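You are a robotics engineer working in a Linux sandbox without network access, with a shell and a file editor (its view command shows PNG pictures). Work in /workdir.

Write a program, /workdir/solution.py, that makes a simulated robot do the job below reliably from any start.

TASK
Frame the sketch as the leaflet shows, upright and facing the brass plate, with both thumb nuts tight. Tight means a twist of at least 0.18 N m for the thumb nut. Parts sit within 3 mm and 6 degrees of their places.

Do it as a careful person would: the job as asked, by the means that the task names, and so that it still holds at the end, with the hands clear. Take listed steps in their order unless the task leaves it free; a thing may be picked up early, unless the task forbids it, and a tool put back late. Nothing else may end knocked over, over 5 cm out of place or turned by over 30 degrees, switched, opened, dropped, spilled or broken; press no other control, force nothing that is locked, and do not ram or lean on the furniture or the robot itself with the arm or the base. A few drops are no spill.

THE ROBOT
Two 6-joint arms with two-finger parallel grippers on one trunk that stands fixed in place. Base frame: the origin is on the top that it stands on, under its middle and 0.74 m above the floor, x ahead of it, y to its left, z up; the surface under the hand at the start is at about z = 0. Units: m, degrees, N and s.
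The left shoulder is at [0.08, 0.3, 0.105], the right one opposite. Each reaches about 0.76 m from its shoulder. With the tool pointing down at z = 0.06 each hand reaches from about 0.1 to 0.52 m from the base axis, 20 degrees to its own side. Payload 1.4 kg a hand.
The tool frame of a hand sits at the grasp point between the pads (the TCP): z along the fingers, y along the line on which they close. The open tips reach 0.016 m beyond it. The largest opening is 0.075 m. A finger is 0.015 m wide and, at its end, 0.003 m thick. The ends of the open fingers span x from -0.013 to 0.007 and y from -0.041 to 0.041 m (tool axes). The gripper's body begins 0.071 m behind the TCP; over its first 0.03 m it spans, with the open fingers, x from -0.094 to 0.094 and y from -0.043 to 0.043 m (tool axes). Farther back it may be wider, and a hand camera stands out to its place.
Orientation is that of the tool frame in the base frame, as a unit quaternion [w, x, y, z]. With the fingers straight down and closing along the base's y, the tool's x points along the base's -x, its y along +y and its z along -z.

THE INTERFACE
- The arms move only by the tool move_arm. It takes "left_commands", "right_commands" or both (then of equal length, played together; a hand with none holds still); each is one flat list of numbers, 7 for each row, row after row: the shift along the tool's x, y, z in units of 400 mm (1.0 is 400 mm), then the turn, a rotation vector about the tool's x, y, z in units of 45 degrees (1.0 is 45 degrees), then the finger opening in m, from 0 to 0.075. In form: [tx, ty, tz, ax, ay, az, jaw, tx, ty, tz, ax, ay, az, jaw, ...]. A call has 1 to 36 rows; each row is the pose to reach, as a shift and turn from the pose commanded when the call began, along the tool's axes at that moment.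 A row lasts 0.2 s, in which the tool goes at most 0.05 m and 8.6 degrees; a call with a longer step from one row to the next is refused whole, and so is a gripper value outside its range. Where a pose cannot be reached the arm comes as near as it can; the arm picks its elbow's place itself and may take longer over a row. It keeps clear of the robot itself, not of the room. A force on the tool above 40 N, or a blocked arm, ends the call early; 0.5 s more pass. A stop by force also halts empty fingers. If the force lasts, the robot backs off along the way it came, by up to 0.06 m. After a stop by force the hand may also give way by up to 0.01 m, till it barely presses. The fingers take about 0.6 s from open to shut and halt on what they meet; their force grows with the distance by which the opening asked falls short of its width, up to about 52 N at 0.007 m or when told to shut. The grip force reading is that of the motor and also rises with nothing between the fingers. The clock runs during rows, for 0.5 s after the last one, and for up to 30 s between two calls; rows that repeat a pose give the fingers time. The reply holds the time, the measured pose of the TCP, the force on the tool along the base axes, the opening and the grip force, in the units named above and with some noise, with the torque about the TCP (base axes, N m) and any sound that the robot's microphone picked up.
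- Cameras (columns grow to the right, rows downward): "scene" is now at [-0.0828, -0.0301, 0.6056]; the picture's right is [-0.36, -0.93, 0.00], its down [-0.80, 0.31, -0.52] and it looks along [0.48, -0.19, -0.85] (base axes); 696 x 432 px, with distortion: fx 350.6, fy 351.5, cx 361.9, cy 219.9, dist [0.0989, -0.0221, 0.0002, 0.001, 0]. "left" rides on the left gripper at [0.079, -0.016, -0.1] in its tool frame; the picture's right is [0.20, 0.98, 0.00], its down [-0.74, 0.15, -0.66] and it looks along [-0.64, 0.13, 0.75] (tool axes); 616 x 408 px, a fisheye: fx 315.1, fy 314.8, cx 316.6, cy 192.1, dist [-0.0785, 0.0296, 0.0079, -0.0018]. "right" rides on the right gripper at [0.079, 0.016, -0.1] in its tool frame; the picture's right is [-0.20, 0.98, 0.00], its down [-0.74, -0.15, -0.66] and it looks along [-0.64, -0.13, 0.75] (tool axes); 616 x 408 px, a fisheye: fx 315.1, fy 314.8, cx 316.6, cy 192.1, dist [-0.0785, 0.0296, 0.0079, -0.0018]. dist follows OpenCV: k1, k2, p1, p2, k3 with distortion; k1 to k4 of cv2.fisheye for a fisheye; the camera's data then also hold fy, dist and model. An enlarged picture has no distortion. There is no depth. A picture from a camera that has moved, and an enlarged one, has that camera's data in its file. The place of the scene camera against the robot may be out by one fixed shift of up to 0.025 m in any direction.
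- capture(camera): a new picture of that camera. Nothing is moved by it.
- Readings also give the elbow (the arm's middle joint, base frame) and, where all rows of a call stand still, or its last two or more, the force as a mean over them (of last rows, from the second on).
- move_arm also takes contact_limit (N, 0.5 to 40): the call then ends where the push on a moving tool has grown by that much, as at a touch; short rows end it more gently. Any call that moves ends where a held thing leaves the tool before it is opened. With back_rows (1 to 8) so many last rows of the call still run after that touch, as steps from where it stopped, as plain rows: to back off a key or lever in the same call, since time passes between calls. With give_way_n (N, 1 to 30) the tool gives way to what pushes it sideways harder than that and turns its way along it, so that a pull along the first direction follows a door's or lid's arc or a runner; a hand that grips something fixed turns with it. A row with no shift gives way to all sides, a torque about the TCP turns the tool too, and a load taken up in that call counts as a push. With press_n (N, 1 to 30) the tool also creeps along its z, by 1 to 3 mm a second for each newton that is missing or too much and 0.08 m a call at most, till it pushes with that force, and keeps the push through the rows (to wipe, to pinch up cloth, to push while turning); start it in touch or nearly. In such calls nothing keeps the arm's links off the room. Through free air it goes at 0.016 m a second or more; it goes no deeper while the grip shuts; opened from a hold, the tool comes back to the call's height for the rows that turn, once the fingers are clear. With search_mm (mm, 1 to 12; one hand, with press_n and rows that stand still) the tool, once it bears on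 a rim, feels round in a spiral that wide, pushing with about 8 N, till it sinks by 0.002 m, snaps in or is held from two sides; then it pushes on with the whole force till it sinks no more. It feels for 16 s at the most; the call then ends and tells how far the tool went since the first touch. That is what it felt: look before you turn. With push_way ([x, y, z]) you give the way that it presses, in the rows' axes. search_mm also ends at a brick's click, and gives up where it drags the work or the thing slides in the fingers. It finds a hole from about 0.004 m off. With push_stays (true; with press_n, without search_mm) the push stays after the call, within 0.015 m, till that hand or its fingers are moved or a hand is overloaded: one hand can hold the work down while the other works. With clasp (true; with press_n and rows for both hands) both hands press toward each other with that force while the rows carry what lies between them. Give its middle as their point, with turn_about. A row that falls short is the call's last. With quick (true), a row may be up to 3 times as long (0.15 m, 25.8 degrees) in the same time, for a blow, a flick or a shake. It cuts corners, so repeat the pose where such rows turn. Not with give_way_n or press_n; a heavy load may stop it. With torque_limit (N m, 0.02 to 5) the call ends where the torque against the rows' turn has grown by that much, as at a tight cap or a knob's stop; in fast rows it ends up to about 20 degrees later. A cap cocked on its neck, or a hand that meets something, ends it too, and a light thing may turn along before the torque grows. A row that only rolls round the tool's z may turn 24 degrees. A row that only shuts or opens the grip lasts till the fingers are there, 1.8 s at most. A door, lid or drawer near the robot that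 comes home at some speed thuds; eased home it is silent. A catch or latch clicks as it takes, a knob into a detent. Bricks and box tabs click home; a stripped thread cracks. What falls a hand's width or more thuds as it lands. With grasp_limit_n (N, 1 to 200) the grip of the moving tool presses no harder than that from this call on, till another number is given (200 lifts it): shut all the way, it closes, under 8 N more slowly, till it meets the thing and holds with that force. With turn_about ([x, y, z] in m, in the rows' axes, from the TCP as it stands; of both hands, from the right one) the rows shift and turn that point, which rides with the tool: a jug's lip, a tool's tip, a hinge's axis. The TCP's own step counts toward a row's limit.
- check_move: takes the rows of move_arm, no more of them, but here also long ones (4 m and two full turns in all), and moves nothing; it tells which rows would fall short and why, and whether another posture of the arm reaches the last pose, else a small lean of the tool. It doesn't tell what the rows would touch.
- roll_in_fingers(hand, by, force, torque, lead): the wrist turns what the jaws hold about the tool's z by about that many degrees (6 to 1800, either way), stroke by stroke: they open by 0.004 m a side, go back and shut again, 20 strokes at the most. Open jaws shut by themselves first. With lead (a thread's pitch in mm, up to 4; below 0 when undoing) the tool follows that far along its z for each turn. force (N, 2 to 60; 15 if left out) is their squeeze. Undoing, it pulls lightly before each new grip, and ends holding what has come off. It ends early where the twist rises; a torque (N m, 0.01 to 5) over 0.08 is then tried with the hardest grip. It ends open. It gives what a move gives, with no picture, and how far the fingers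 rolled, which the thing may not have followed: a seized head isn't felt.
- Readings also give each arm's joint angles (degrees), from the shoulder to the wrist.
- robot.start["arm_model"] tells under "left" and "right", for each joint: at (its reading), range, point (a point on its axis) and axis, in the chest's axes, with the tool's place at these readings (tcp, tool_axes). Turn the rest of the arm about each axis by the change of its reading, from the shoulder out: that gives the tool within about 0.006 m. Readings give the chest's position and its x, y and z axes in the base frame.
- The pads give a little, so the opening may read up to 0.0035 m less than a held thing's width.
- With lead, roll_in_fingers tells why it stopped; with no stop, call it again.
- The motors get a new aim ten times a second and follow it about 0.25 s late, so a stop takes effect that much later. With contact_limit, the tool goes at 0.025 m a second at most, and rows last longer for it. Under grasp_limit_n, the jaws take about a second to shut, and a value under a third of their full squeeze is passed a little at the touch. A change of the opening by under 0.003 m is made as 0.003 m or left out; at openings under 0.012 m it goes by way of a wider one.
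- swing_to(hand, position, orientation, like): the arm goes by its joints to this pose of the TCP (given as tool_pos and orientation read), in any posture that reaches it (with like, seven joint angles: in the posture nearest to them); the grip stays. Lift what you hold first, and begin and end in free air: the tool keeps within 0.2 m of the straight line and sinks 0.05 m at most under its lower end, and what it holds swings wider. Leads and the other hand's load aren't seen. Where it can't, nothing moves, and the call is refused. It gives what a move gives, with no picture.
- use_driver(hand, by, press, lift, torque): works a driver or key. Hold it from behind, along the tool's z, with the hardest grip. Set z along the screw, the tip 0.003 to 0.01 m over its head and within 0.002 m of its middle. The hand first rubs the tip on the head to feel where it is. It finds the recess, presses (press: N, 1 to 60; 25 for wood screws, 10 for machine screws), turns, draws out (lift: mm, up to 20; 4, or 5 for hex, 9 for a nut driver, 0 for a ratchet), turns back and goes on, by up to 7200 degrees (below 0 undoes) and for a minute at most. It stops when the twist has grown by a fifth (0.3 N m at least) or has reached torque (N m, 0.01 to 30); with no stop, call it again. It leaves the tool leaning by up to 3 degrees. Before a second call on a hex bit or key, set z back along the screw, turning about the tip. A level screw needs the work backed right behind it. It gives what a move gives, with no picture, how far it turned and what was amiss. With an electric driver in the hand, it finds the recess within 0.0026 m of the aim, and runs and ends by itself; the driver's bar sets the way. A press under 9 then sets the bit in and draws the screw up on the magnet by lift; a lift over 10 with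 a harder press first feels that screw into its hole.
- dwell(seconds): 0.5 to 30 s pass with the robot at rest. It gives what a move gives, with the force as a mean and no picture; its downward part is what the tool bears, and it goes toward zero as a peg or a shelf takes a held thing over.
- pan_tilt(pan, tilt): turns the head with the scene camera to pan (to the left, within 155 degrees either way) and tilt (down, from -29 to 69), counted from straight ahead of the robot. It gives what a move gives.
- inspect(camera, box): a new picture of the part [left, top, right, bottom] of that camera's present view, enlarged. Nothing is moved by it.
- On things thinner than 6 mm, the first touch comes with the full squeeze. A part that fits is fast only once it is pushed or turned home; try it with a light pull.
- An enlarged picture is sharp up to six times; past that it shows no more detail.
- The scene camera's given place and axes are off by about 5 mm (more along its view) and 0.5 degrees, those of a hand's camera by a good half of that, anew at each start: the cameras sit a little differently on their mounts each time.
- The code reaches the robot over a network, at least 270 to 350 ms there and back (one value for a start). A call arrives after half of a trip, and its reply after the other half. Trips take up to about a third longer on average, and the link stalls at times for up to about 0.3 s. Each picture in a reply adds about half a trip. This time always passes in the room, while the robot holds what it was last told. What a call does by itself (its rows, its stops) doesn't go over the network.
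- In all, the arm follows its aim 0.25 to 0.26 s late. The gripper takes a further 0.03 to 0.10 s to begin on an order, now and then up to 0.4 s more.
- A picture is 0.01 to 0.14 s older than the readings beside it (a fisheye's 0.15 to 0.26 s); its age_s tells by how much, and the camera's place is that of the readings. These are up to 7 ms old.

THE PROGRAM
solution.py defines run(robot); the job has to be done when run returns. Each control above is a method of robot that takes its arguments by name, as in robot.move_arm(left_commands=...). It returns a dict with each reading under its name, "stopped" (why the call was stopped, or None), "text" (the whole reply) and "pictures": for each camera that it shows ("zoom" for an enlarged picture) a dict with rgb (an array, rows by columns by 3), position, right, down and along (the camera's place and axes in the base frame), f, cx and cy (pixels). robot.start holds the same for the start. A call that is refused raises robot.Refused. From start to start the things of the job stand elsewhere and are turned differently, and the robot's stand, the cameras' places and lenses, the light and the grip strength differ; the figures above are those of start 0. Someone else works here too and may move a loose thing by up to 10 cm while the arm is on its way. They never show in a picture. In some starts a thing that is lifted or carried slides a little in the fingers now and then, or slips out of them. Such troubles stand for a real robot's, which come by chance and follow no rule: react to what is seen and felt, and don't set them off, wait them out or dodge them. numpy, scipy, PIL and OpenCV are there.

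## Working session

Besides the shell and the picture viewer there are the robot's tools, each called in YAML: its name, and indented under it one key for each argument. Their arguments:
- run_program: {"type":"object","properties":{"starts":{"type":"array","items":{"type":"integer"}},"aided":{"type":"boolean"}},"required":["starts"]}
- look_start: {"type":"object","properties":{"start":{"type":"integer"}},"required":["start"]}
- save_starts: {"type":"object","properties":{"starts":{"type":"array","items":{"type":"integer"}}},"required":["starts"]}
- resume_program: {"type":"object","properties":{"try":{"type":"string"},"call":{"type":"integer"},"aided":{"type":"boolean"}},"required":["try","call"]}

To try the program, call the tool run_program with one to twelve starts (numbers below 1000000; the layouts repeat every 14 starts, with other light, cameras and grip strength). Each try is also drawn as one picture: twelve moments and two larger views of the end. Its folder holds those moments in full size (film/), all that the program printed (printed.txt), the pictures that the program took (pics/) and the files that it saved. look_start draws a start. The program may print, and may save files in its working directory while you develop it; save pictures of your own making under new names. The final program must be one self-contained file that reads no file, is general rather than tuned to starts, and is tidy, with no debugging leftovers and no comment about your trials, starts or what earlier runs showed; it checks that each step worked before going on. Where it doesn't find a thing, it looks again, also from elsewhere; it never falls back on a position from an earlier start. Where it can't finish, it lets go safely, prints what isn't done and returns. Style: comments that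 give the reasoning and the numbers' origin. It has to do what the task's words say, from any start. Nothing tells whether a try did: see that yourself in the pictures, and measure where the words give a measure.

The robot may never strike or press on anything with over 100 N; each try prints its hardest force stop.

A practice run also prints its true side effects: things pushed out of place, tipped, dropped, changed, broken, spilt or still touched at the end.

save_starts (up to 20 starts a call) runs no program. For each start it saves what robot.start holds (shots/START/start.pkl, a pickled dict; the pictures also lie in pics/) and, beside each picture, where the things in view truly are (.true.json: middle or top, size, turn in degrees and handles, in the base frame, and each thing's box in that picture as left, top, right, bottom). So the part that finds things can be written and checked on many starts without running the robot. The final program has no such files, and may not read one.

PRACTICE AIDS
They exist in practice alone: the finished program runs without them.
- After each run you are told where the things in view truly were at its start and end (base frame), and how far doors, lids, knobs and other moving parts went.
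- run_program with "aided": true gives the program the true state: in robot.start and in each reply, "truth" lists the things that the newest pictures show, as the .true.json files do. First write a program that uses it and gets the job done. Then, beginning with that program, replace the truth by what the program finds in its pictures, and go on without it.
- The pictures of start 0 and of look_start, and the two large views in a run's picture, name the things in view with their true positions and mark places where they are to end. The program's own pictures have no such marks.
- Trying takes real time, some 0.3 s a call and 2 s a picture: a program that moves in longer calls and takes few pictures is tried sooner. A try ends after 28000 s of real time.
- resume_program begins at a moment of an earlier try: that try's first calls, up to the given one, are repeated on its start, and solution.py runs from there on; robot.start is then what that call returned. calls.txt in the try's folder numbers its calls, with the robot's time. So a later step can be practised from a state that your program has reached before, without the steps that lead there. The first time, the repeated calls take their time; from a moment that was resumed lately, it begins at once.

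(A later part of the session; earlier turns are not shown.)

View /tmp/ends074.png

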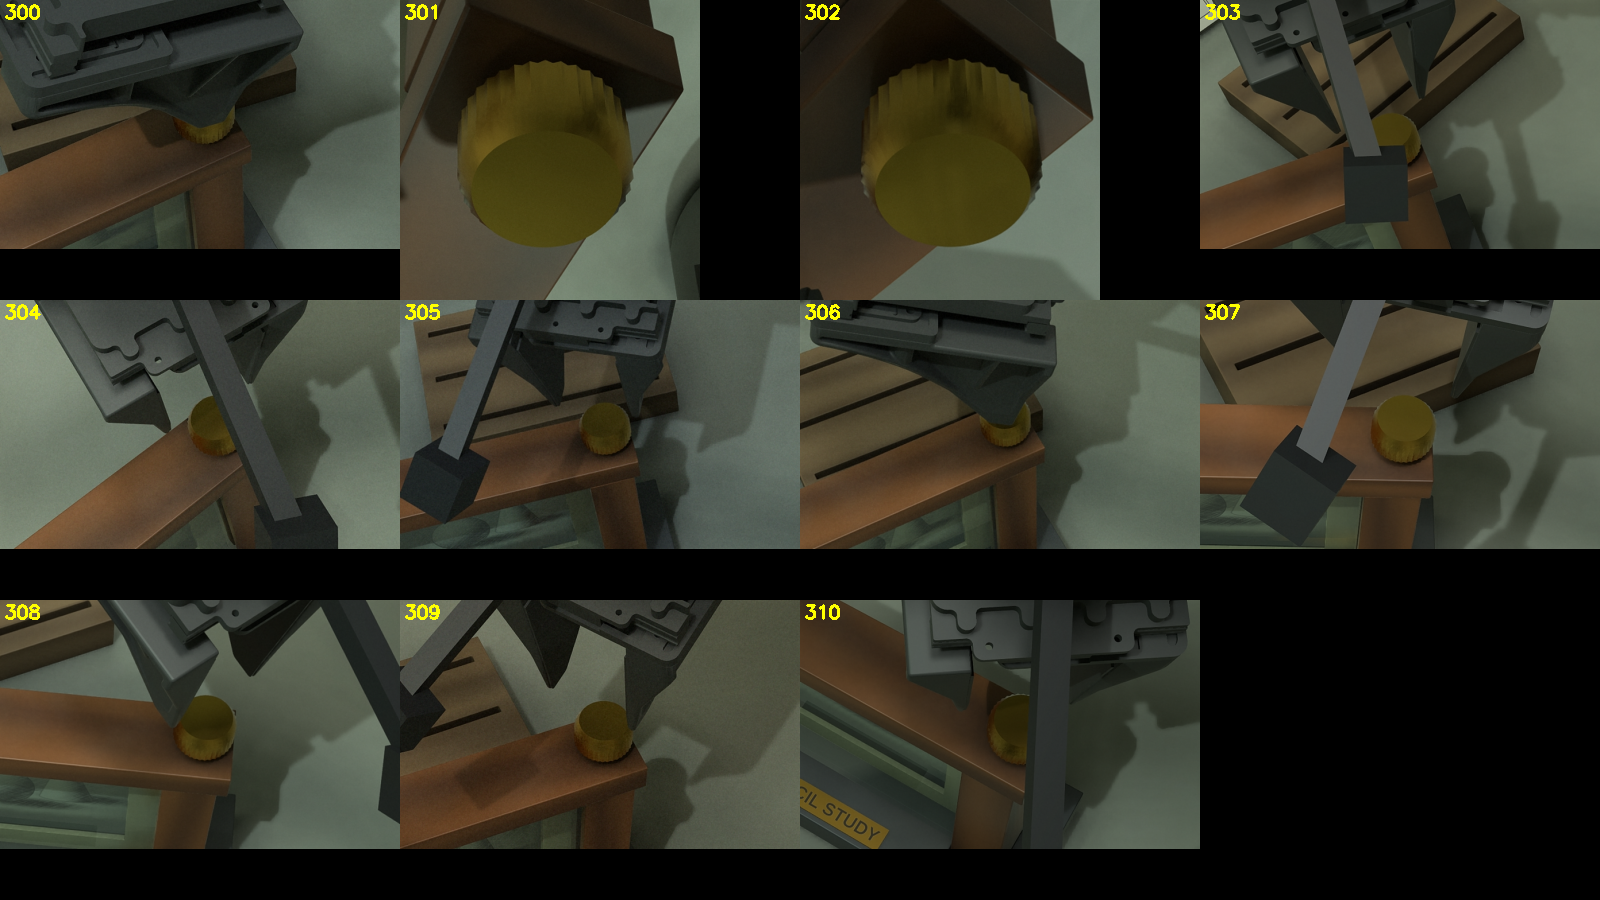

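```bash
cd /workdir && python - <<'EOF'
import glob, cv2, numpy as np, os
tiles=[]
for d in sorted(glob.glob('runs/074_start*')):
    f=sorted(glob.glob(d+'/film/*.png'))[-1]
    im=cv2.imread(f); 
    # the frame is the large reddish-brown blob right of the middle
    hsv=cv2.cvtColor(im,cv2.COLOR_BGR2HSV); m=((hsv[...,0]<14)&(hsv[...,1]>120)&(hsv[...,2]>40)).astype(np.uint8)
    n,l,st,c=cv2.connectedComponentsWithStats(m); k=1+np.argmax(st[1:,4]); x,y=c[k].astype(int)
    h,w=im.shape[:2]; x=int(np.clip(x,80,w-80)); y=int(np.clip(y+8,60,h-60))
    t=cv2.resize(im[y-60:y+60,x-80:x+80],(400,300),interpolation=cv2.INTER_CUBIC)
    t=np.clip(t*1.5,0,255).astype(np.uint8)
    cv2.putText(t,d[-3:],(4,18),0,.6,(0,255,255),2); tiles.append(t)
print(im.shape)
while len(tiles)%4: tiles.append(np.zeros_like(tiles[0]))
cv2.imwrite('/tmp/ends074b.png',np.vstack([np.hstack(tiles[i:i+4]) for i in range(0,len(tiles),4)]))
EOF
```

```text
(400, 640, 3)
```

View /tmp/ends074b.png

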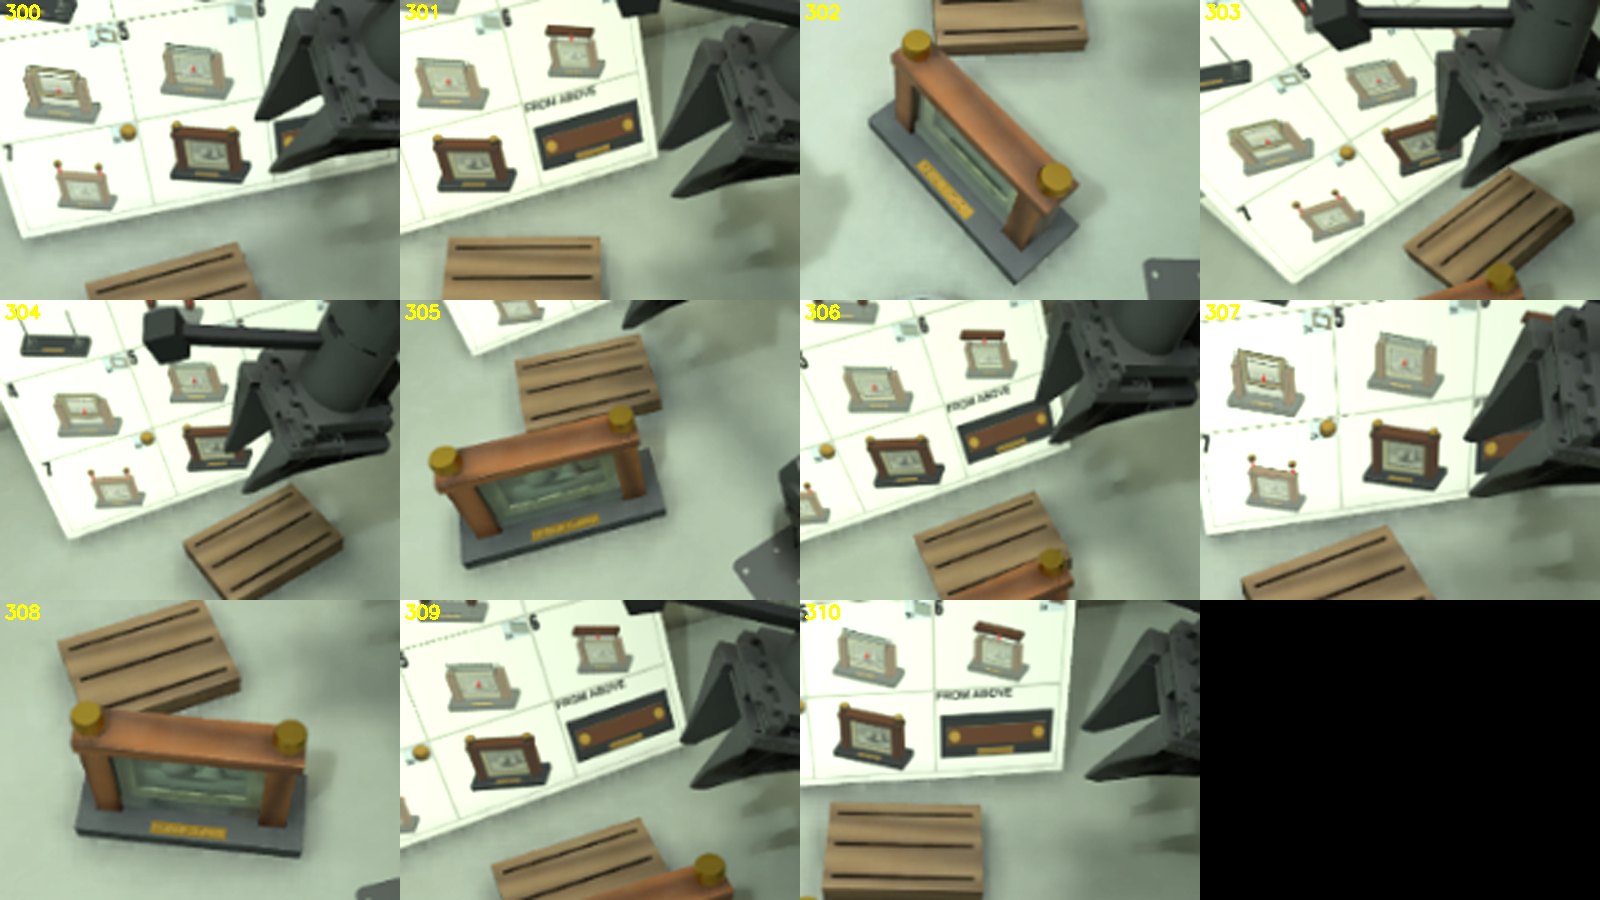

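```bash
cd /workdir && cat > dev/ends.py <<'EOF'
import glob, cv2, numpy as np, os, sys
tiles=[]
for d in sorted(glob.glob('runs/%s_start*'%sys.argv[1])):
    f=sorted(glob.glob(d+'/film/*.png'))[-1]
    im=cv2.imread(f); b,g,r=cv2.split(im.astype(float))
    m=((r>1.3*g)&(r>50)).astype(np.uint8); m[:100]=0; m[:,:200]=0; m[:,480:]=0
    n,l,st,c=cv2.connectedComponentsWithStats(m); k=1+np.argmax(st[1:,4]); x,y=c[k].astype(int)
    h,w=im.shape[:2]; x=int(np.clip(x,80,w-80)); y=int(np.clip(y+12,60,h-60))
    t=cv2.resize(im[y-60:y+60,x-80:x+80],(400,300),interpolation=cv2.INTER_CUBIC)
    t=np.clip(t*1.5,0,255).astype(np.uint8)
    cv2.putText(t,d[-3:],(4,18),0,.6,(0,255,255),2); tiles.append(t)
while len(tiles)%4: tiles.append(np.zeros_like(tiles[0]))
cv2.imwrite('/tmp/ends.png',np.vstack([np.hstack(tiles[i:i+4]) for i in range(0,len(tiles),4)]))
EOF
python dev/ends.py 074
```

```text
(no output)
```

View /tmp/ends.png

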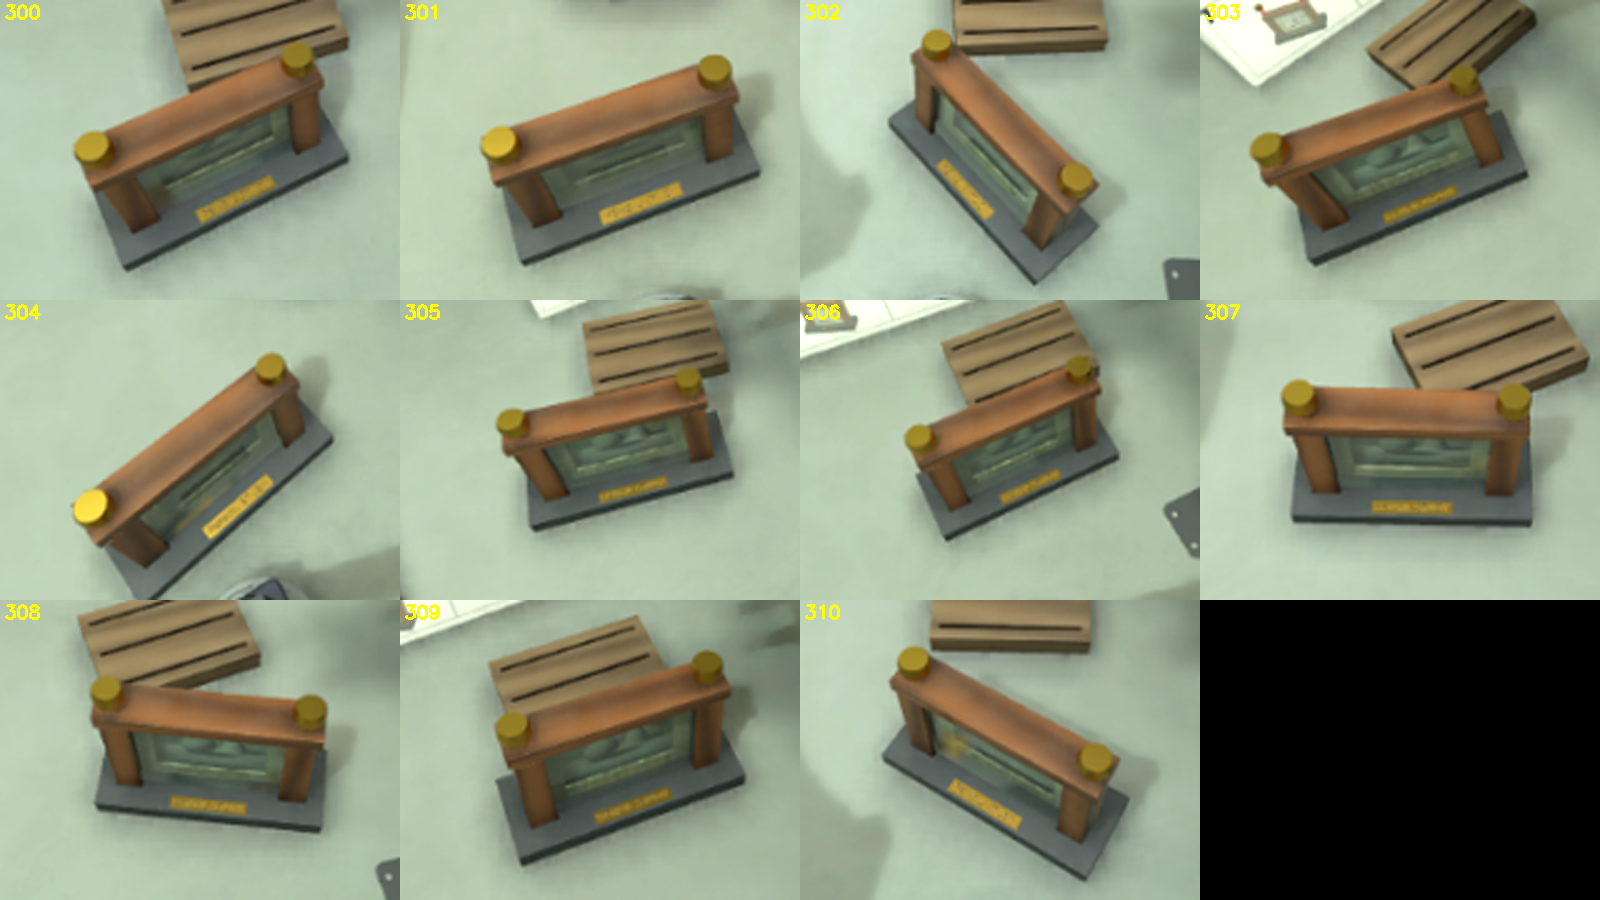

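run_program:
  starts: [311,312,313,314,315,316,317,318,319,320,321]
  aided: false

```text
start 311: the program ran to its end; ended at 1565 s after 708 calls; force stops 0; side effects: none; picture: runs/075_start311/film.png
truly, at the start (base frame, m): frame base middle [0.219, -0.157, 0.073], turned -75.0 degrees; frame side middle [0.429, -0.372, 0.051], turned 50.0 degrees; frame side middle [0.234, -0.317, 0.051], turned 170.0 degrees; ball and cone sketch middle [0.427, -0.152, 0.053], turned -67.0 degrees; window mount middle [0.39, -0.168, 0.053], turned -67.0 degrees; acrylic pane middle [0.354, -0.183, 0.053], turned -67.0 degrees; top rail middle [0.264, 0.085, 0.007], turned -29.0 degrees; thumb nut middle [0.289, -0.428, 0.009], turned -125.0 degrees; thumb nut middle [0.333, -0.363, 0.009], turned -154.0 degrees; manikin chest middle [0.351, 0.31, 0.05], turned -90.0 degrees; manikin forearm middle [0.281, 0.277, 0.052], turned -90.0 degrees; manikin forearm middle [0.281, 0.347, 0.052], turned -90.0 degrees; manikin thigh middle [0.351, 0.425, 0.05], turned -90.0 degrees; peg board middle [0.283, 0.35, 0.021], turned -90.0 degrees; manikin shin middle [0.288, 0.425, 0.05], turned -90.0 degrees; sheet rack middle [0.388, -0.169, 0.012], turned -67.0 degrees
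truly, at the end (base frame, m): frame base middle [0.154, -0.023, 0.073], turned -122.0 degrees; frame side middle [0.194, 0.042, 0.067], turned 58.0 degrees; frame side middle [0.113, -0.087, 0.067], turned -122.0 degrees; ball and cone sketch middle [0.163, -0.029, 0.068], turned -122.0 degrees; window mount middle [0.154, -0.022, 0.068], turned -122.0 degrees; acrylic pane middle [0.144, -0.017, 0.068], turned -122.0 degrees; top rail middle [0.153, -0.022, 0.125], turned 58.0 degrees; thumb nut middle [0.196, 0.044, 0.141], turned -70.0 degrees; thumb nut middle [0.112, -0.09, 0.141], turned -130.0 degrees; manikin chest middle [0.351, 0.31, 0.05], turned -90.0 degrees; manikin forearm middle [0.281, 0.277, 0.052], turned -90.0 degrees; manikin forearm middle [0.281, 0.347, 0.052], turned -90.0 degrees; manikin thigh middle [0.351, 0.425, 0.05], turned -90.0 degrees; peg board middle [0.283, 0.35, 0.021], turned -90.0 degrees; manikin shin middle [0.288, 0.425, 0.05], turned -90.0 degrees; manikin upper arm middle [0.213, 0.313, 0.033], turned -90.0 degrees

start 312: the program ran to its end; ended at 1765 s after 848 calls; force stops 0; side effects: none; picture: runs/075_start312/film.png
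truly, at the start (base frame, m): frame base middle [0.195, -0.215, 0.073], turned -91.0 degrees; frame side middle [0.004, -0.403, 0.051], turned -155.0 degrees; frame side middle [0.42, -0.218, 0.051], turned -141.0 degrees; ball and cone sketch middle [0.368, -0.342, 0.053], turned -89.0 degrees; window mount middle [0.328, -0.343, 0.053], turned -89.0 degrees; acrylic pane middle [0.288, -0.343, 0.053], turned -89.0 degrees; top rail middle [0.319, -0.024, 0.007], turned -65.0 degrees; thumb nut middle [0.282, -0.489, 0.009], turned 106.0 degrees; manikin thigh middle [0.351, 0.325, 0.05], turned -90.0 degrees; manikin chest middle [0.351, 0.21, 0.05], turned -90.0 degrees; manikin shin middle [0.288, 0.325, 0.05], turned -90.0 degrees; sheet rack middle [0.325, -0.343, 0.012], turned -89.0 degrees; manikin forearm middle [0.281, 0.247, 0.052], turned -90.0 degrees; peg board middle [0.283, 0.25, 0.021], turned -90.0 degrees; manikin forearm middle [0.281, 0.177, 0.052], turned -90.0 degrees; framing leaflet middle [0.589, -0.28, 0.133], turned -90.0 degrees
truly, at the end (base frame, m): frame base middle [0.167, -0.032, 0.073], turned -91.0 degrees; frame side middle [0.166, -0.108, 0.067], turned -92.0 degrees; frame side middle [0.168, 0.044, 0.067], turned 90.0 degrees; ball and cone sketch middle [0.179, -0.033, 0.068], turned -91.0 degrees; window mount middle [0.167, -0.032, 0.068], turned -91.0 degrees; acrylic pane middle [0.156, -0.032, 0.068], turned -91.0 degrees; top rail middle [0.167, -0.032, 0.125], turned -91.0 degrees; thumb nut middle [0.168, 0.047, 0.141], turned -167.0 degrees; thumb nut middle [0.166, -0.111, 0.141], turned 87.0 degrees; manikin thigh middle [0.351, 0.325, 0.05], turned -90.0 degrees; manikin chest middle [0.351, 0.21, 0.05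], turned -90.0 degrees; manikin shin middle [0.288, 0.325, 0.05], turned -90.0 degrees; manikin forearm middle [0.281, 0.247, 0.052], turned -90.0 degrees; peg board middle [0.283, 0.25, 0.021], turned -90.0 degrees; manikin forearm middle [0.281, 0.177, 0.052], turned -90.0 degrees; manikin upper arm middle [0.213, 0.213, 0.033], turned -90.0 degrees

start 313: the program ran to its end; ended at 1754 s after 786 calls; force stops 0; side effects: none; picture: runs/075_start313/film.png
truly, at the start (base frame, m): frame base middle [0.241, -0.283, 0.073], turned 177.0 degrees; frame side middle [0.33, -0.489, 0.051], turned 134.0 degrees; frame side middle [0.216, -0.111, 0.051], turned 35.0 degrees; ball and cone sketch middle [0.383, -0.116, 0.053], turned -81.0 degrees; window mount middle [0.343, -0.122, 0.053], turned -81.0 degrees; acrylic pane middle [0.304, -0.129, 0.053], turned -81.0 degrees; top rail middle [0.26, 0.055, 0.007], turned 3.0 degrees; thumb nut middle [0.421, -0.37, 0.009], turned 178.0 degrees; manikin chest middle [0.351, 0.31, 0.05], turned -90.0 degrees; manikin forearm middle [0.281, 0.277, 0.052], turned -90.0 degrees; manikin forearm middle [0.281, 0.347, 0.052], turned -90.0 degrees; manikin thigh middle [0.351, 0.425, 0.05], turned -90.0 degrees; peg board middle [0.283, 0.35, 0.021], turned -90.0 degrees; manikin shin middle [0.288, 0.425, 0.05], turned -90.0 degrees; manikin upper arm middle [0.213, 0.313, 0.033], turned -90.0 degrees; sheet rack middle [0.341, -0.122, 0.012], turned -81.0 degrees
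truly, at the end (base frame, m): frame base middle [0.147, -0.046, 0.073], turned -132.0 degrees; frame side middle [0.198, 0.01, 0.067], turned 47.0 degrees; frame side middle [0.095, -0.102, 0.067], turned -133.0 degrees; ball and cone sketch middle [0.155, -0.054, 0.068], turned -132.0 degrees; window mount middle [0.147, -0.046, 0.068], turned -132.0 degrees; acrylic pane middle [0.138, -0.039, 0.068], turned -132.0 degrees; top rail middle [0.147, -0.046, 0.125], turned 48.0 degrees; thumb nut middle [0.093, -0.105, 0.141], turned -52.0 degrees; thumb nut middle [0.2, 0.012, 0.141], turned -158.0 degrees; manikin chest middle [0.351, 0.31, 0.05], turned -90.0 degrees; manikin forearm middle [0.281, 0.277, 0.052], turned -90.0 degrees; manikin forearm middle [0.281, 0.347, 0.052], turned -90.0 degrees; manikin thigh middle [0.351, 0.425, 0.05], turned -90.0 degrees; peg board middle [0.283, 0.35, 0.021], turned -90.0 degrees; manikin shin middle [0.288, 0.425, 0.05], turned -90.0 degrees; manikin upper arm middle [0.213, 0.313, 0.033], turned -90.0 degrees

start 314: the program ran to its end; ended at 1678 s after 758 calls; force stops 0; side effects: none; picture: runs/075_start314/film.png
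truly, at the start (base frame, m): frame base middle [0.202, -0.179, 0.073], turned -87.0 degrees; frame side middle [0.219, -0.386, 0.051], turned 120.0 degrees; frame side middle [0.282, -0.356, 0.051], turned -87.0 degrees; ball and cone sketch middle [0.37, -0.124, 0.053], turned -93.0 degrees; window mount middle [0.33, -0.122, 0.053], turned -93.0 degrees; acrylic pane middle [0.29, -0.12, 0.053], turned -93.0 degrees; top rail middle [0.231, 0.046, 0.007], turned -162.0 degrees; thumb nut middle [0.363, -0.361, 0.009], turned 43.0 degrees; thumb nut middle [0.096, -0.126, 0.009], turned -74.0 degrees; manikin chest middle [0.301, 0.26, 0.05], turned -90.0 degrees; manikin thigh middle [0.301, 0.375, 0.05], turned -90.0 degrees; framing leaflet middle [0.551, -0.222, 0.133], turned -97.0 degrees; manikin forearm middle [0.231, 0.297, 0.052], turned -90.0 degrees; manikin shin middle [0.238, 0.375, 0.05], turned -90.0 degrees; manikin forearm middle [0.231, 0.227, 0.052], turned -90.0 degrees; peg board middle [0.233, 0.3, 0.021], turned -90.0 degrees
truly, at the end (base frame, m): frame base middle [0.183, -0.058, 0.073], turned -85.0 degrees; frame side middle [0.19, -0.134, 0.067], turned -86.0 degrees; frame side middle [0.176, 0.018, 0.067], turned 96.0 degrees; ball and cone sketch middle [0.194, -0.058, 0.068], turned -85.0 degrees; window mount middle [0.183, -0.058, 0.068], turned -85.0 degrees; acrylic pane middle [0.173, -0.059, 0.068], turned -85.0 degrees; top rail middle [0.184, -0.058, 0.125], turned -85.0 degrees; thumb nut middle [0.176, 0.021, 0.141], turned 104.0 degrees; thumb nut middle [0.19, -0.137, 0.141], turned -151.0 degrees; manikin chest middle [0.301, 0.26, 0.05], turned -90.0 degrees; manikin thigh middle [0.301, 0.375, 0.05], turned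 -90.0 degrees; manikin forearm middle [0.231, 0.297, 0.052], turned -90.0 degrees; manikin shin middle [0.238, 0.375, 0.05], turned -90.0 degrees; manikin forearm middle [0.231, 0.227, 0.052], turned -90.0 degrees; peg board middle [0.233, 0.3, 0.021], turned -90.0 degrees; manikin leaflet middle [0.519, 0.49, 0.133], turned -90.0 degrees

start 315: the program ran to its end; ended at 920 s after 745 calls; force stops 0; side effects: none; picture: runs/075_start315/film.png
truly, at the start (base frame, m): frame base middle [0.128, -0.119, 0.073], turned 2.0 degrees; frame side middle [0.241, -0.263, 0.051], turned 152.0 degrees; frame side middle [0.42, -0.328, 0.051], turned 4.0 degrees; ball and cone sketch middle [0.434, -0.106, 0.053], turned -108.0 degrees; window mount middle [0.396, -0.093, 0.053], turned -108.0 degrees; acrylic pane middle [0.358, -0.081, 0.053], turned -108.0 degrees; top rail middle [0.342, 0.107, 0.007], turned -41.0 degrees; thumb nut middle [0.27, -0.136, 0.009], turned -8.0 degrees; manikin chest middle [0.351, 0.31, 0.05], turned -90.0 degrees; manikin forearm middle [0.281, 0.277, 0.052], turned -90.0 degrees; manikin forearm middle [0.281, 0.347, 0.052], turned -90.0 degrees; manikin thigh middle [0.351, 0.425, 0.05], turned -90.0 degrees; peg board middle [0.283, 0.35, 0.021], turned -90.0 degrees; manikin shin middle [0.288, 0.425, 0.05], turned -90.0 degrees; manikin upper arm middle [0.213, 0.313, 0.033], turned -90.0 degrees; sheet rack middle [0.394, -0.093, 0.012], turned -108.0 degrees
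truly, at the end (base frame, m): frame base middle [0.226, -0.301, 0.073], turned -172.0 degrees; frame side middle [0.22, -0.368, 0.051], turned -171.0 degrees; frame side middle [0.356, -0.295, 0.051], turned 3.0 degrees; ball and cone sketch middle [0.464, -0.109, 0.053], turned -93.0 degrees; window mount middle [0.431, -0.107, 0.053], turned -93.0 degrees; acrylic pane middle [0.391, -0.104, 0.053], turned -93.0 degrees; top rail middle [0.342, 0.107, 0.007], turned -41.0 degrees; thumb nut middle [0.247, -0.358, 0.009], turned -92.0 degrees; thumb nut middle [0.16, -0.402, 0.009], turned -4.0 degrees; manikin chest middle [0.351, 0.31, 0.05], turned -90.0 degrees; manikin forearm middle [0.281, 0.277, 0.052], turned -90.0 degrees; manikin forearm middle [0.281, 0.347, 0.052], turned -90.0 degrees; manikin thigh middle [0.351, 0.425, 0.05], turned -90.0 degrees; peg board middle [0.283, 0.35, 0.021], turned -90.0 degrees; manikin shin middle [0.288, 0.425, 0.05], turned -90.0 degrees; manikin upper arm middle [0.213, 0.313, 0.033], turned -90.0 degrees
stopped in row 5 (right hand): the held thing left the tool; the commanded pose is now the measured one; trying again
the side isn't where it was; trying again
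the side can't be taken so that it fits; trying again
the side can't be taken so that it fits; trying again
the side can't be taken so that it fits; trying again
the side can't be taken so that it fits; trying again
the side can't be taken so that it fits; trying again
the side can't be taken so that it fits; trying again
the side can't be taken so that it fits; trying again
the side can't be taken so that it fits; trying again
Stopped: too many setbacks. Not done: second side, sketch, mount, pane, top rail, first thumb nut, tightening it, second thumb nut, tightening it

start 316: the program ran to its end; ended at 1593 s after 754 calls; force stops 0; side effects: none; picture: runs/075_start316/film.png
truly, at the start (base frame, m): frame base middle [0.174, -0.122, 0.073], turned -144.0 degrees; frame side middle [0.363, -0.299, 0.051], turned 34.0 degrees; frame side middle [0.424, -0.243, 0.051], turned 13.0 degrees; ball and cone sketch middle [0.411, -0.089, 0.053], turned -87.0 degrees; window mount middle [0.371, -0.091, 0.053], turned -87.0 degrees; acrylic pane middle [0.331, -0.094, 0.053], turned -87.0 degrees; top rail middle [0.264, 0.147, 0.007], turned -9.0 degrees; thumb nut middle [0.235, -0.301, 0.009], turned -58.0 degrees; thumb nut middle [0.292, -0.272, 0.009], turned 122.0 degrees; manikin chest middle [0.351, 0.41, 0.05], turned -90.0 degrees; manikin forearm middle [0.281, 0.377, 0.052], turned -90.0 degrees; manikin forearm middle [0.281, 0.447, 0.052], turned -90.0 degrees; framing leaflet middle [0.575, -0.176, 0.133], turned -87.0 degrees; peg board middle [0.283, 0.45, 0.021], turned -90.0 degrees; sheet rack middle [0.369, -0.092, 0.012], turned -87.0 degrees; manikin upper arm middle [0.213, 0.413, 0.033], turned -90.0 degrees
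truly, at the end (base frame, m): frame base middle [0.173, -0.048, 0.073], turned -139.0 degrees; frame side middle [0.116, -0.098, 0.067], turned -139.0 degrees; frame side middle [0.23, 0.002, 0.067], turned 42.0 degrees; ball and cone sketch middle [0.18, -0.056, 0.068], turned -138.0 degrees; window mount middle [0.174, -0.048, 0.068], turned -138.0 degrees; acrylic pane middle [0.166, -0.04, 0.068], turned -138.0 degrees; top rail middle [0.172, -0.047, 0.125], turned 41.0 degrees; thumb nut middle [0.114, -0.1, 0.141], turned -7.0 degrees; thumb nut middle [0.232, 0.005, 0.141], turned 123.0 degrees; manikin chest middle [0.351, 0.41, 0.05], turned -90.0 degrees; manikin forearm middle [0.281, 0.377, 0.052], turned -90.0 degrees; manikin forearm middle [0.281, 0.447, 0.052], turned -90.0 degrees; peg board middle [0.283, 0.45, 0.021], turned -90.0 degrees; manikin upper arm middle [0.213, 0.413, 0.033], turned -90.0 degrees; manikin thigh middle [0.351, 0.525, 0.05], turned -90.0 degrees; manikin shin middle [0.288, 0.525, 0.05], turned -90.0 degrees
the top rail isn't where it was; trying again

start 317: the program ran to its end; ended at 1778 s after 754 calls; force stops 0; side effects: none; picture: runs/075_start317/film.png
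truly, at the start (base frame, m): frame base middle [0.098, -0.477, 0.073], turned -154.0 degrees; frame side middle [0.227, -0.316, 0.051], turned -16.0 degrees; frame side middle [0.405, -0.376, 0.051], turned 152.0 degrees; ball and cone sketch middle [0.431, -0.246, 0.053], turned -84.0 degrees; window mount middle [0.391, -0.25, 0.053], turned -84.0 degrees; acrylic pane middle [0.352, -0.254, 0.053], turned -84.0 degrees; top rail middle [0.263, -0.06, 0.007], turned 52.0 degrees; thumb nut middle [0.285, -0.249, 0.009], turned 156.0 degrees; thumb nut middle [0.284, -0.392, 0.009], turned 85.0 degrees; manikin thigh middle [0.351, 0.325, 0.05], turned -90.0 degrees; manikin chest middle [0.351, 0.21, 0.05], turned -90.0 degrees; sheet rack middle [0.389, -0.25, 0.012], turned -84.0 degrees; manikin shin middle [0.288, 0.325, 0.05], turned -90.0 degrees; manikin forearm middle [0.281, 0.247, 0.052], turned -90.0 degrees; peg board middle [0.283, 0.25, 0.021], turned -90.0 degrees; manikin forearm middle [0.281, 0.177, 0.052], turned -90.0 degrees
truly, at the end (base frame, m): frame base middle [0.236, -0.092, 0.073], turned -107.0 degrees; frame side middle [0.214, -0.164, 0.067], turned -108.0 degrees; frame side middle [0.259, -0.019, 0.067], turned 74.0 degrees; ball and cone sketch middle [0.247, -0.094, 0.068], turned -107.0 degrees; window mount middle [0.236, -0.092, 0.068], turned -107.0 degrees; acrylic pane middle [0.226, -0.088, 0.068], turned -107.0 degrees; top rail middle [0.237, -0.092, 0.125], turned 73.0 degrees; thumb nut middle [0.213, -0.167, 0.141], turned 178.0 degrees; thumb nut middle [0.259, -0.016, 0.141], turned 145.0 degrees; manikin thigh middle [0.351, 0.325, 0.05], turned -90.0 degrees; manikin chest middle [0.351, 0.21, 0.05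], turned -90.0 degrees; manikin shin middle [0.288, 0.325, 0.05], turned -90.0 degrees; manikin forearm middle [0.281, 0.247, 0.052], turned -90.0 degrees; peg board middle [0.283, 0.25, 0.021], turned -90.0 degrees; manikin forearm middle [0.281, 0.177, 0.052], turned -90.0 degrees; manikin upper arm middle [0.213, 0.213, 0.033], turned -90.0 degrees

start 318: the program ran to its end; ended at 1844 s after 761 calls; force stops 0; side effects: none; picture: runs/075_start318/film.png
truly, at the start (base frame, m): frame base middle [0.159, -0.002, 0.073], turned -68.0 degrees; frame side middle [0.129, -0.394, 0.051], turned 55.0 degrees; frame side middle [0.179, -0.459, 0.051], turned -10.0 degrees; ball and cone sketch middle [0.403, -0.247, 0.053], turned -85.0 degrees; window mount middle [0.368, -0.25, 0.053], turned -85.0 degrees; acrylic pane middle [0.328, -0.253, 0.053], turned -85.0 degrees; top rail middle [0.292, -0.04, 0.007], turned -98.0 degrees; thumb nut middle [0.255, -0.284, 0.009], turned 93.0 degrees; thumb nut middle [0.278, -0.416, 0.009], turned 83.0 degrees; manikin chest middle [0.351, 0.26, 0.05], turned -90.0 degrees; manikin thigh middle [0.351, 0.375, 0.05], turned -90.0 degrees; sheet rack middle [0.366, -0.25, 0.012], turned -85.0 degrees; manikin forearm middle [0.281, 0.297, 0.052], turned -90.0 degrees; manikin forearm middle [0.281, 0.227, 0.052], turned -90.0 degrees; manikin shin middle [0.288, 0.375, 0.05], turned -90.0 degrees; peg board middle [0.283, 0.3, 0.021], turned -90.0 degrees
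truly, at the end (base frame, m): frame base middle [0.158, -0.002, 0.073], turned -68.0 degrees; frame side middle [0.187, -0.072, 0.067], turned -69.0 degrees; frame side middle [0.13, 0.069, 0.067], turned 113.0 degrees; ball and cone sketch middle [0.169, 0.002, 0.068], turned -68.0 degrees; window mount middle [0.159, -0.002, 0.068], turned -68.0 degrees; acrylic pane middle [0.149, -0.006, 0.068], turned -68.0 degrees; top rail middle [0.158, -0.002, 0.125], turned -68.0 degrees; thumb nut middle [0.188, -0.075, 0.141], turned 133.0 degrees; thumb nut middle [0.129, 0.072, 0.141], turned -179.0 degrees; manikin chest middle [0.351, 0.26, 0.05], turned -90.0 degrees; manikin thigh middle [0.351, 0.375, 0.05], turned -90.0 degrees; manikin forearm middle [0.281, 0.297, 0.052], turned -90.0 degrees; manikin shin middle [0.288, 0.375, 0.05], turned -90.0 degrees; manikin forearm middle [0.281, 0.227, 0.052], turned -90.0 degrees; peg board middle [0.283, 0.3, 0.021], turned -90.0 degrees; manikin upper arm middle [0.213, 0.263, 0.033], turned -90.0 degrees
stopped in row 10 (right hand): the held thing left the tool; the commanded pose is now the measured one; trying again

start 319: the program ran to its end; ended at 1664 s after 862 calls; force stops 0; side effects: none; picture: runs/075_start319/film.png
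truly, at the start (base frame, m): frame base middle [0.378, -0.45, 0.073], turned -101.0 degrees; frame side middle [0.249, -0.407, 0.051], turned 87.0 degrees; frame side middle [0.171, -0.445, 0.051], turned 64.0 degrees; ball and cone sketch middle [0.415, -0.197, 0.053], turned -107.0 degrees; window mount middle [0.382, -0.186, 0.053], turned -107.0 degrees; acrylic pane middle [0.344, -0.175, 0.053], turned -107.0 degrees; top rail middle [0.131, -0.124, 0.007], turned 21.0 degrees; thumb nut middle [0.216, -0.243, 0.009], turned 114.0 degrees; thumb nut middle [0.27, -0.493, 0.009], turned 30.0 degrees; manikin thigh middle [0.351, 0.325, 0.05], turned -90.0 degrees; manikin chest middle [0.351, 0.21, 0.05], turned -90.0 degrees; manikin shin middle [0.288, 0.325, 0.05], turned -90.0 degrees; manikin forearm middle [0.281, 0.247, 0.052], turned -90.0 degrees; peg board middle [0.283, 0.25, 0.021], turned -90.0 degrees; manikin forearm middle [0.281, 0.177, 0.052], turned -90.0 degrees; manikin upper arm middle [0.213, 0.213, 0.033], turned -90.0 degrees
truly, at the end (base frame, m): frame base middle [0.25, -0.09, 0.073], turned -108.0 degrees; frame side middle [0.274, -0.018, 0.067], turned 72.0 degrees; frame side middle [0.226, -0.162, 0.067], turned -109.0 degrees; ball and cone sketch middle [0.261, -0.094, 0.068], turned -108.0 degrees; window mount middle [0.25, -0.09, 0.068], turned -108.0 degrees; acrylic pane middle [0.24, -0.086, 0.068], turned -108.0 degrees; top rail middle [0.249, -0.09, 0.125], turned 72.0 degrees; thumb nut middle [0.225, -0.165, 0.141], turned -179.0 degrees; thumb nut middle [0.275, -0.015, 0.141], turned 108.0 degrees; manikin thigh middle [0.351, 0.325, 0.05], turned -90.0 degrees; manikin chest middle [0.351, 0.21, 0.05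], turned -90.0 degrees; manikin shin middle [0.288, 0.325, 0.05], turned -90.0 degrees; manikin forearm middle [0.281, 0.247, 0.052], turned -90.0 degrees; peg board middle [0.283, 0.25, 0.021], turned -90.0 degrees; manikin forearm middle [0.281, 0.177, 0.052], turned -90.0 degrees; manikin upper arm middle [0.213, 0.213, 0.033], turned -90.0 degrees

start 320: the program ran to its end; ended at 1546 s after 693 calls; force stops 0; side effects: none; picture: runs/075_start320/film.png
truly, at the start (base frame, m): frame base middle [0.201, -0.204, 0.073], turned -89.0 degrees; frame side middle [0.221, -0.051, 0.051], turned 113.0 degrees; frame side middle [0.108, -0.141, 0.051], turned -176.0 degrees; ball and cone sketch middle [0.377, -0.148, 0.053], turned -93.0 degrees; window mount middle [0.337, -0.147, 0.053], turned -93.0 degrees; acrylic pane middle [0.297, -0.145, 0.053], turned -93.0 degrees; top rail middle [0.168, 0.085, 0.007], turned 21.0 degrees; thumb nut middle [0.356, -0.273, 0.009], turned -49.0 degrees; thumb nut middle [0.26, -0.418, 0.009], turned 142.0 degrees; manikin chest middle [0.301, 0.26, 0.05], turned -90.0 degrees; manikin thigh middle [0.301, 0.375, 0.05], turned -90.0 degrees; manikin forearm middle [0.231, 0.297, 0.052], turned -90.0 degrees; manikin shin middle [0.238, 0.375, 0.05], turned -90.0 degrees; manikin forearm middle [0.231, 0.227, 0.052], turned -90.0 degrees; sheet rack middle [0.335, -0.147, 0.012], turned -93.0 degrees; peg board middle [0.233, 0.3, 0.021], turned -90.0 degrees
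truly, at the end (base frame, m): frame base middle [0.207, -0.084, 0.073], turned -90.0 degrees; frame side middle [0.207, -0.008, 0.067], turned 91.0 degrees; frame side middle [0.206, -0.16, 0.067], turned -92.0 degrees; ball and cone sketch middle [0.218, -0.084, 0.068], turned -91.0 degrees; window mount middle [0.207, -0.084, 0.068], turned -91.0 degrees; acrylic pane middle [0.196, -0.084, 0.068], turned -91.0 degrees; top rail middle [0.207, -0.085, 0.125], turned 89.0 degrees; thumb nut middle [0.206, -0.163, 0.141], turned -6.0 degrees; thumb nut middle [0.207, -0.005, 0.141], turned -122.0 degrees; manikin chest middle [0.301, 0.26, 0.05], turned -90.0 degrees; manikin thigh middle [0.301, 0.375, 0.05], turned -90.0 degrees; manikin forearm middle [0.231, 0.297, 0.052], turned -90.0 degrees; manikin shin middle [0.238, 0.375, 0.05], turned -90.0 degrees; manikin forearm middle [0.231, 0.227, 0.052], turned -90.0 degrees; peg board middle [0.233, 0.3, 0.021], turned -90.0 degrees; manikin leaflet middle [0.519, 0.49, 0.133], turned -90.0 degrees

start 321: the program ran to its end; ended at 1640 s after 680 calls; force stops 0; side effects: none; picture: runs/075_start321/film.png
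truly, at the start (base frame, m): frame base middle [0.19, -0.1, 0.073], turned -99.0 degrees; frame side middle [0.329, -0.316, 0.051], turned -21.0 degrees; frame side middle [0.389, -0.367, 0.051], turned -34.0 degrees; ball and cone sketch middle [0.384, -0.115, 0.053], turned -73.0 degrees; window mount middle [0.346, -0.126, 0.053], turned -73.0 degrees; acrylic pane middle [0.308, -0.138, 0.053], turned -73.0 degrees; top rail middle [0.247, 0.132, 0.007], turned 163.0 degrees; thumb nut middle [0.1, -0.073, 0.009], turned 51.0 degrees; thumb nut middle [0.281, -0.276, 0.009], turned 174.0 degrees; manikin chest middle [0.301, 0.36, 0.05], turned -90.0 degrees; framing leaflet middle [0.552, -0.213, 0.133], turned -88.0 degrees; manikin forearm middle [0.231, 0.327, 0.052], turned -90.0 degrees; manikin forearm middle [0.231, 0.397, 0.052], turned -90.0 degrees; sheet rack middle [0.344, -0.127, 0.012], turned -73.0 degrees; manikin thigh middle [0.301, 0.475, 0.05], turned -90.0 degrees; peg board middle [0.233, 0.4, 0.021], turned -90.0 degrees
truly, at the end (base frame, m): frame base middle [0.201, -0.056, 0.073], turned -97.0 degrees; frame side middle [0.21, 0.02, 0.067], turned 84.0 degrees; frame side middle [0.192, -0.131, 0.067], turned -97.0 degrees; ball and cone sketch middle [0.212, -0.057, 0.068], turned -97.0 degrees; window mount middle [0.202, -0.056, 0.068], turned -97.0 degrees; acrylic pane middle [0.19, -0.054, 0.068], turned -97.0 degrees; top rail middle [0.201, -0.056, 0.125], turned -97.0 degrees; thumb nut middle [0.192, -0.134, 0.141], turned 36.0 degrees; thumb nut middle [0.211, 0.023, 0.141], turned -124.0 degrees; manikin chest middle [0.301, 0.36, 0.05], turned -90.0 degrees; manikin forearm middle [0.231, 0.327, 0.052], turned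 -90.0 degrees; manikin forearm middle [0.231, 0.397, 0.052], turned -90.0 degrees; manikin thigh middle [0.301, 0.475, 0.05], turned -90.0 degrees; peg board middle [0.233, 0.4, 0.021], turned -90.0 degrees; sheet rack middle [0.344, -0.127, 0.012], turned -73.0 degrees; manikin shin middle [0.238, 0.475, 0.05], turned -90.0 degrees
```

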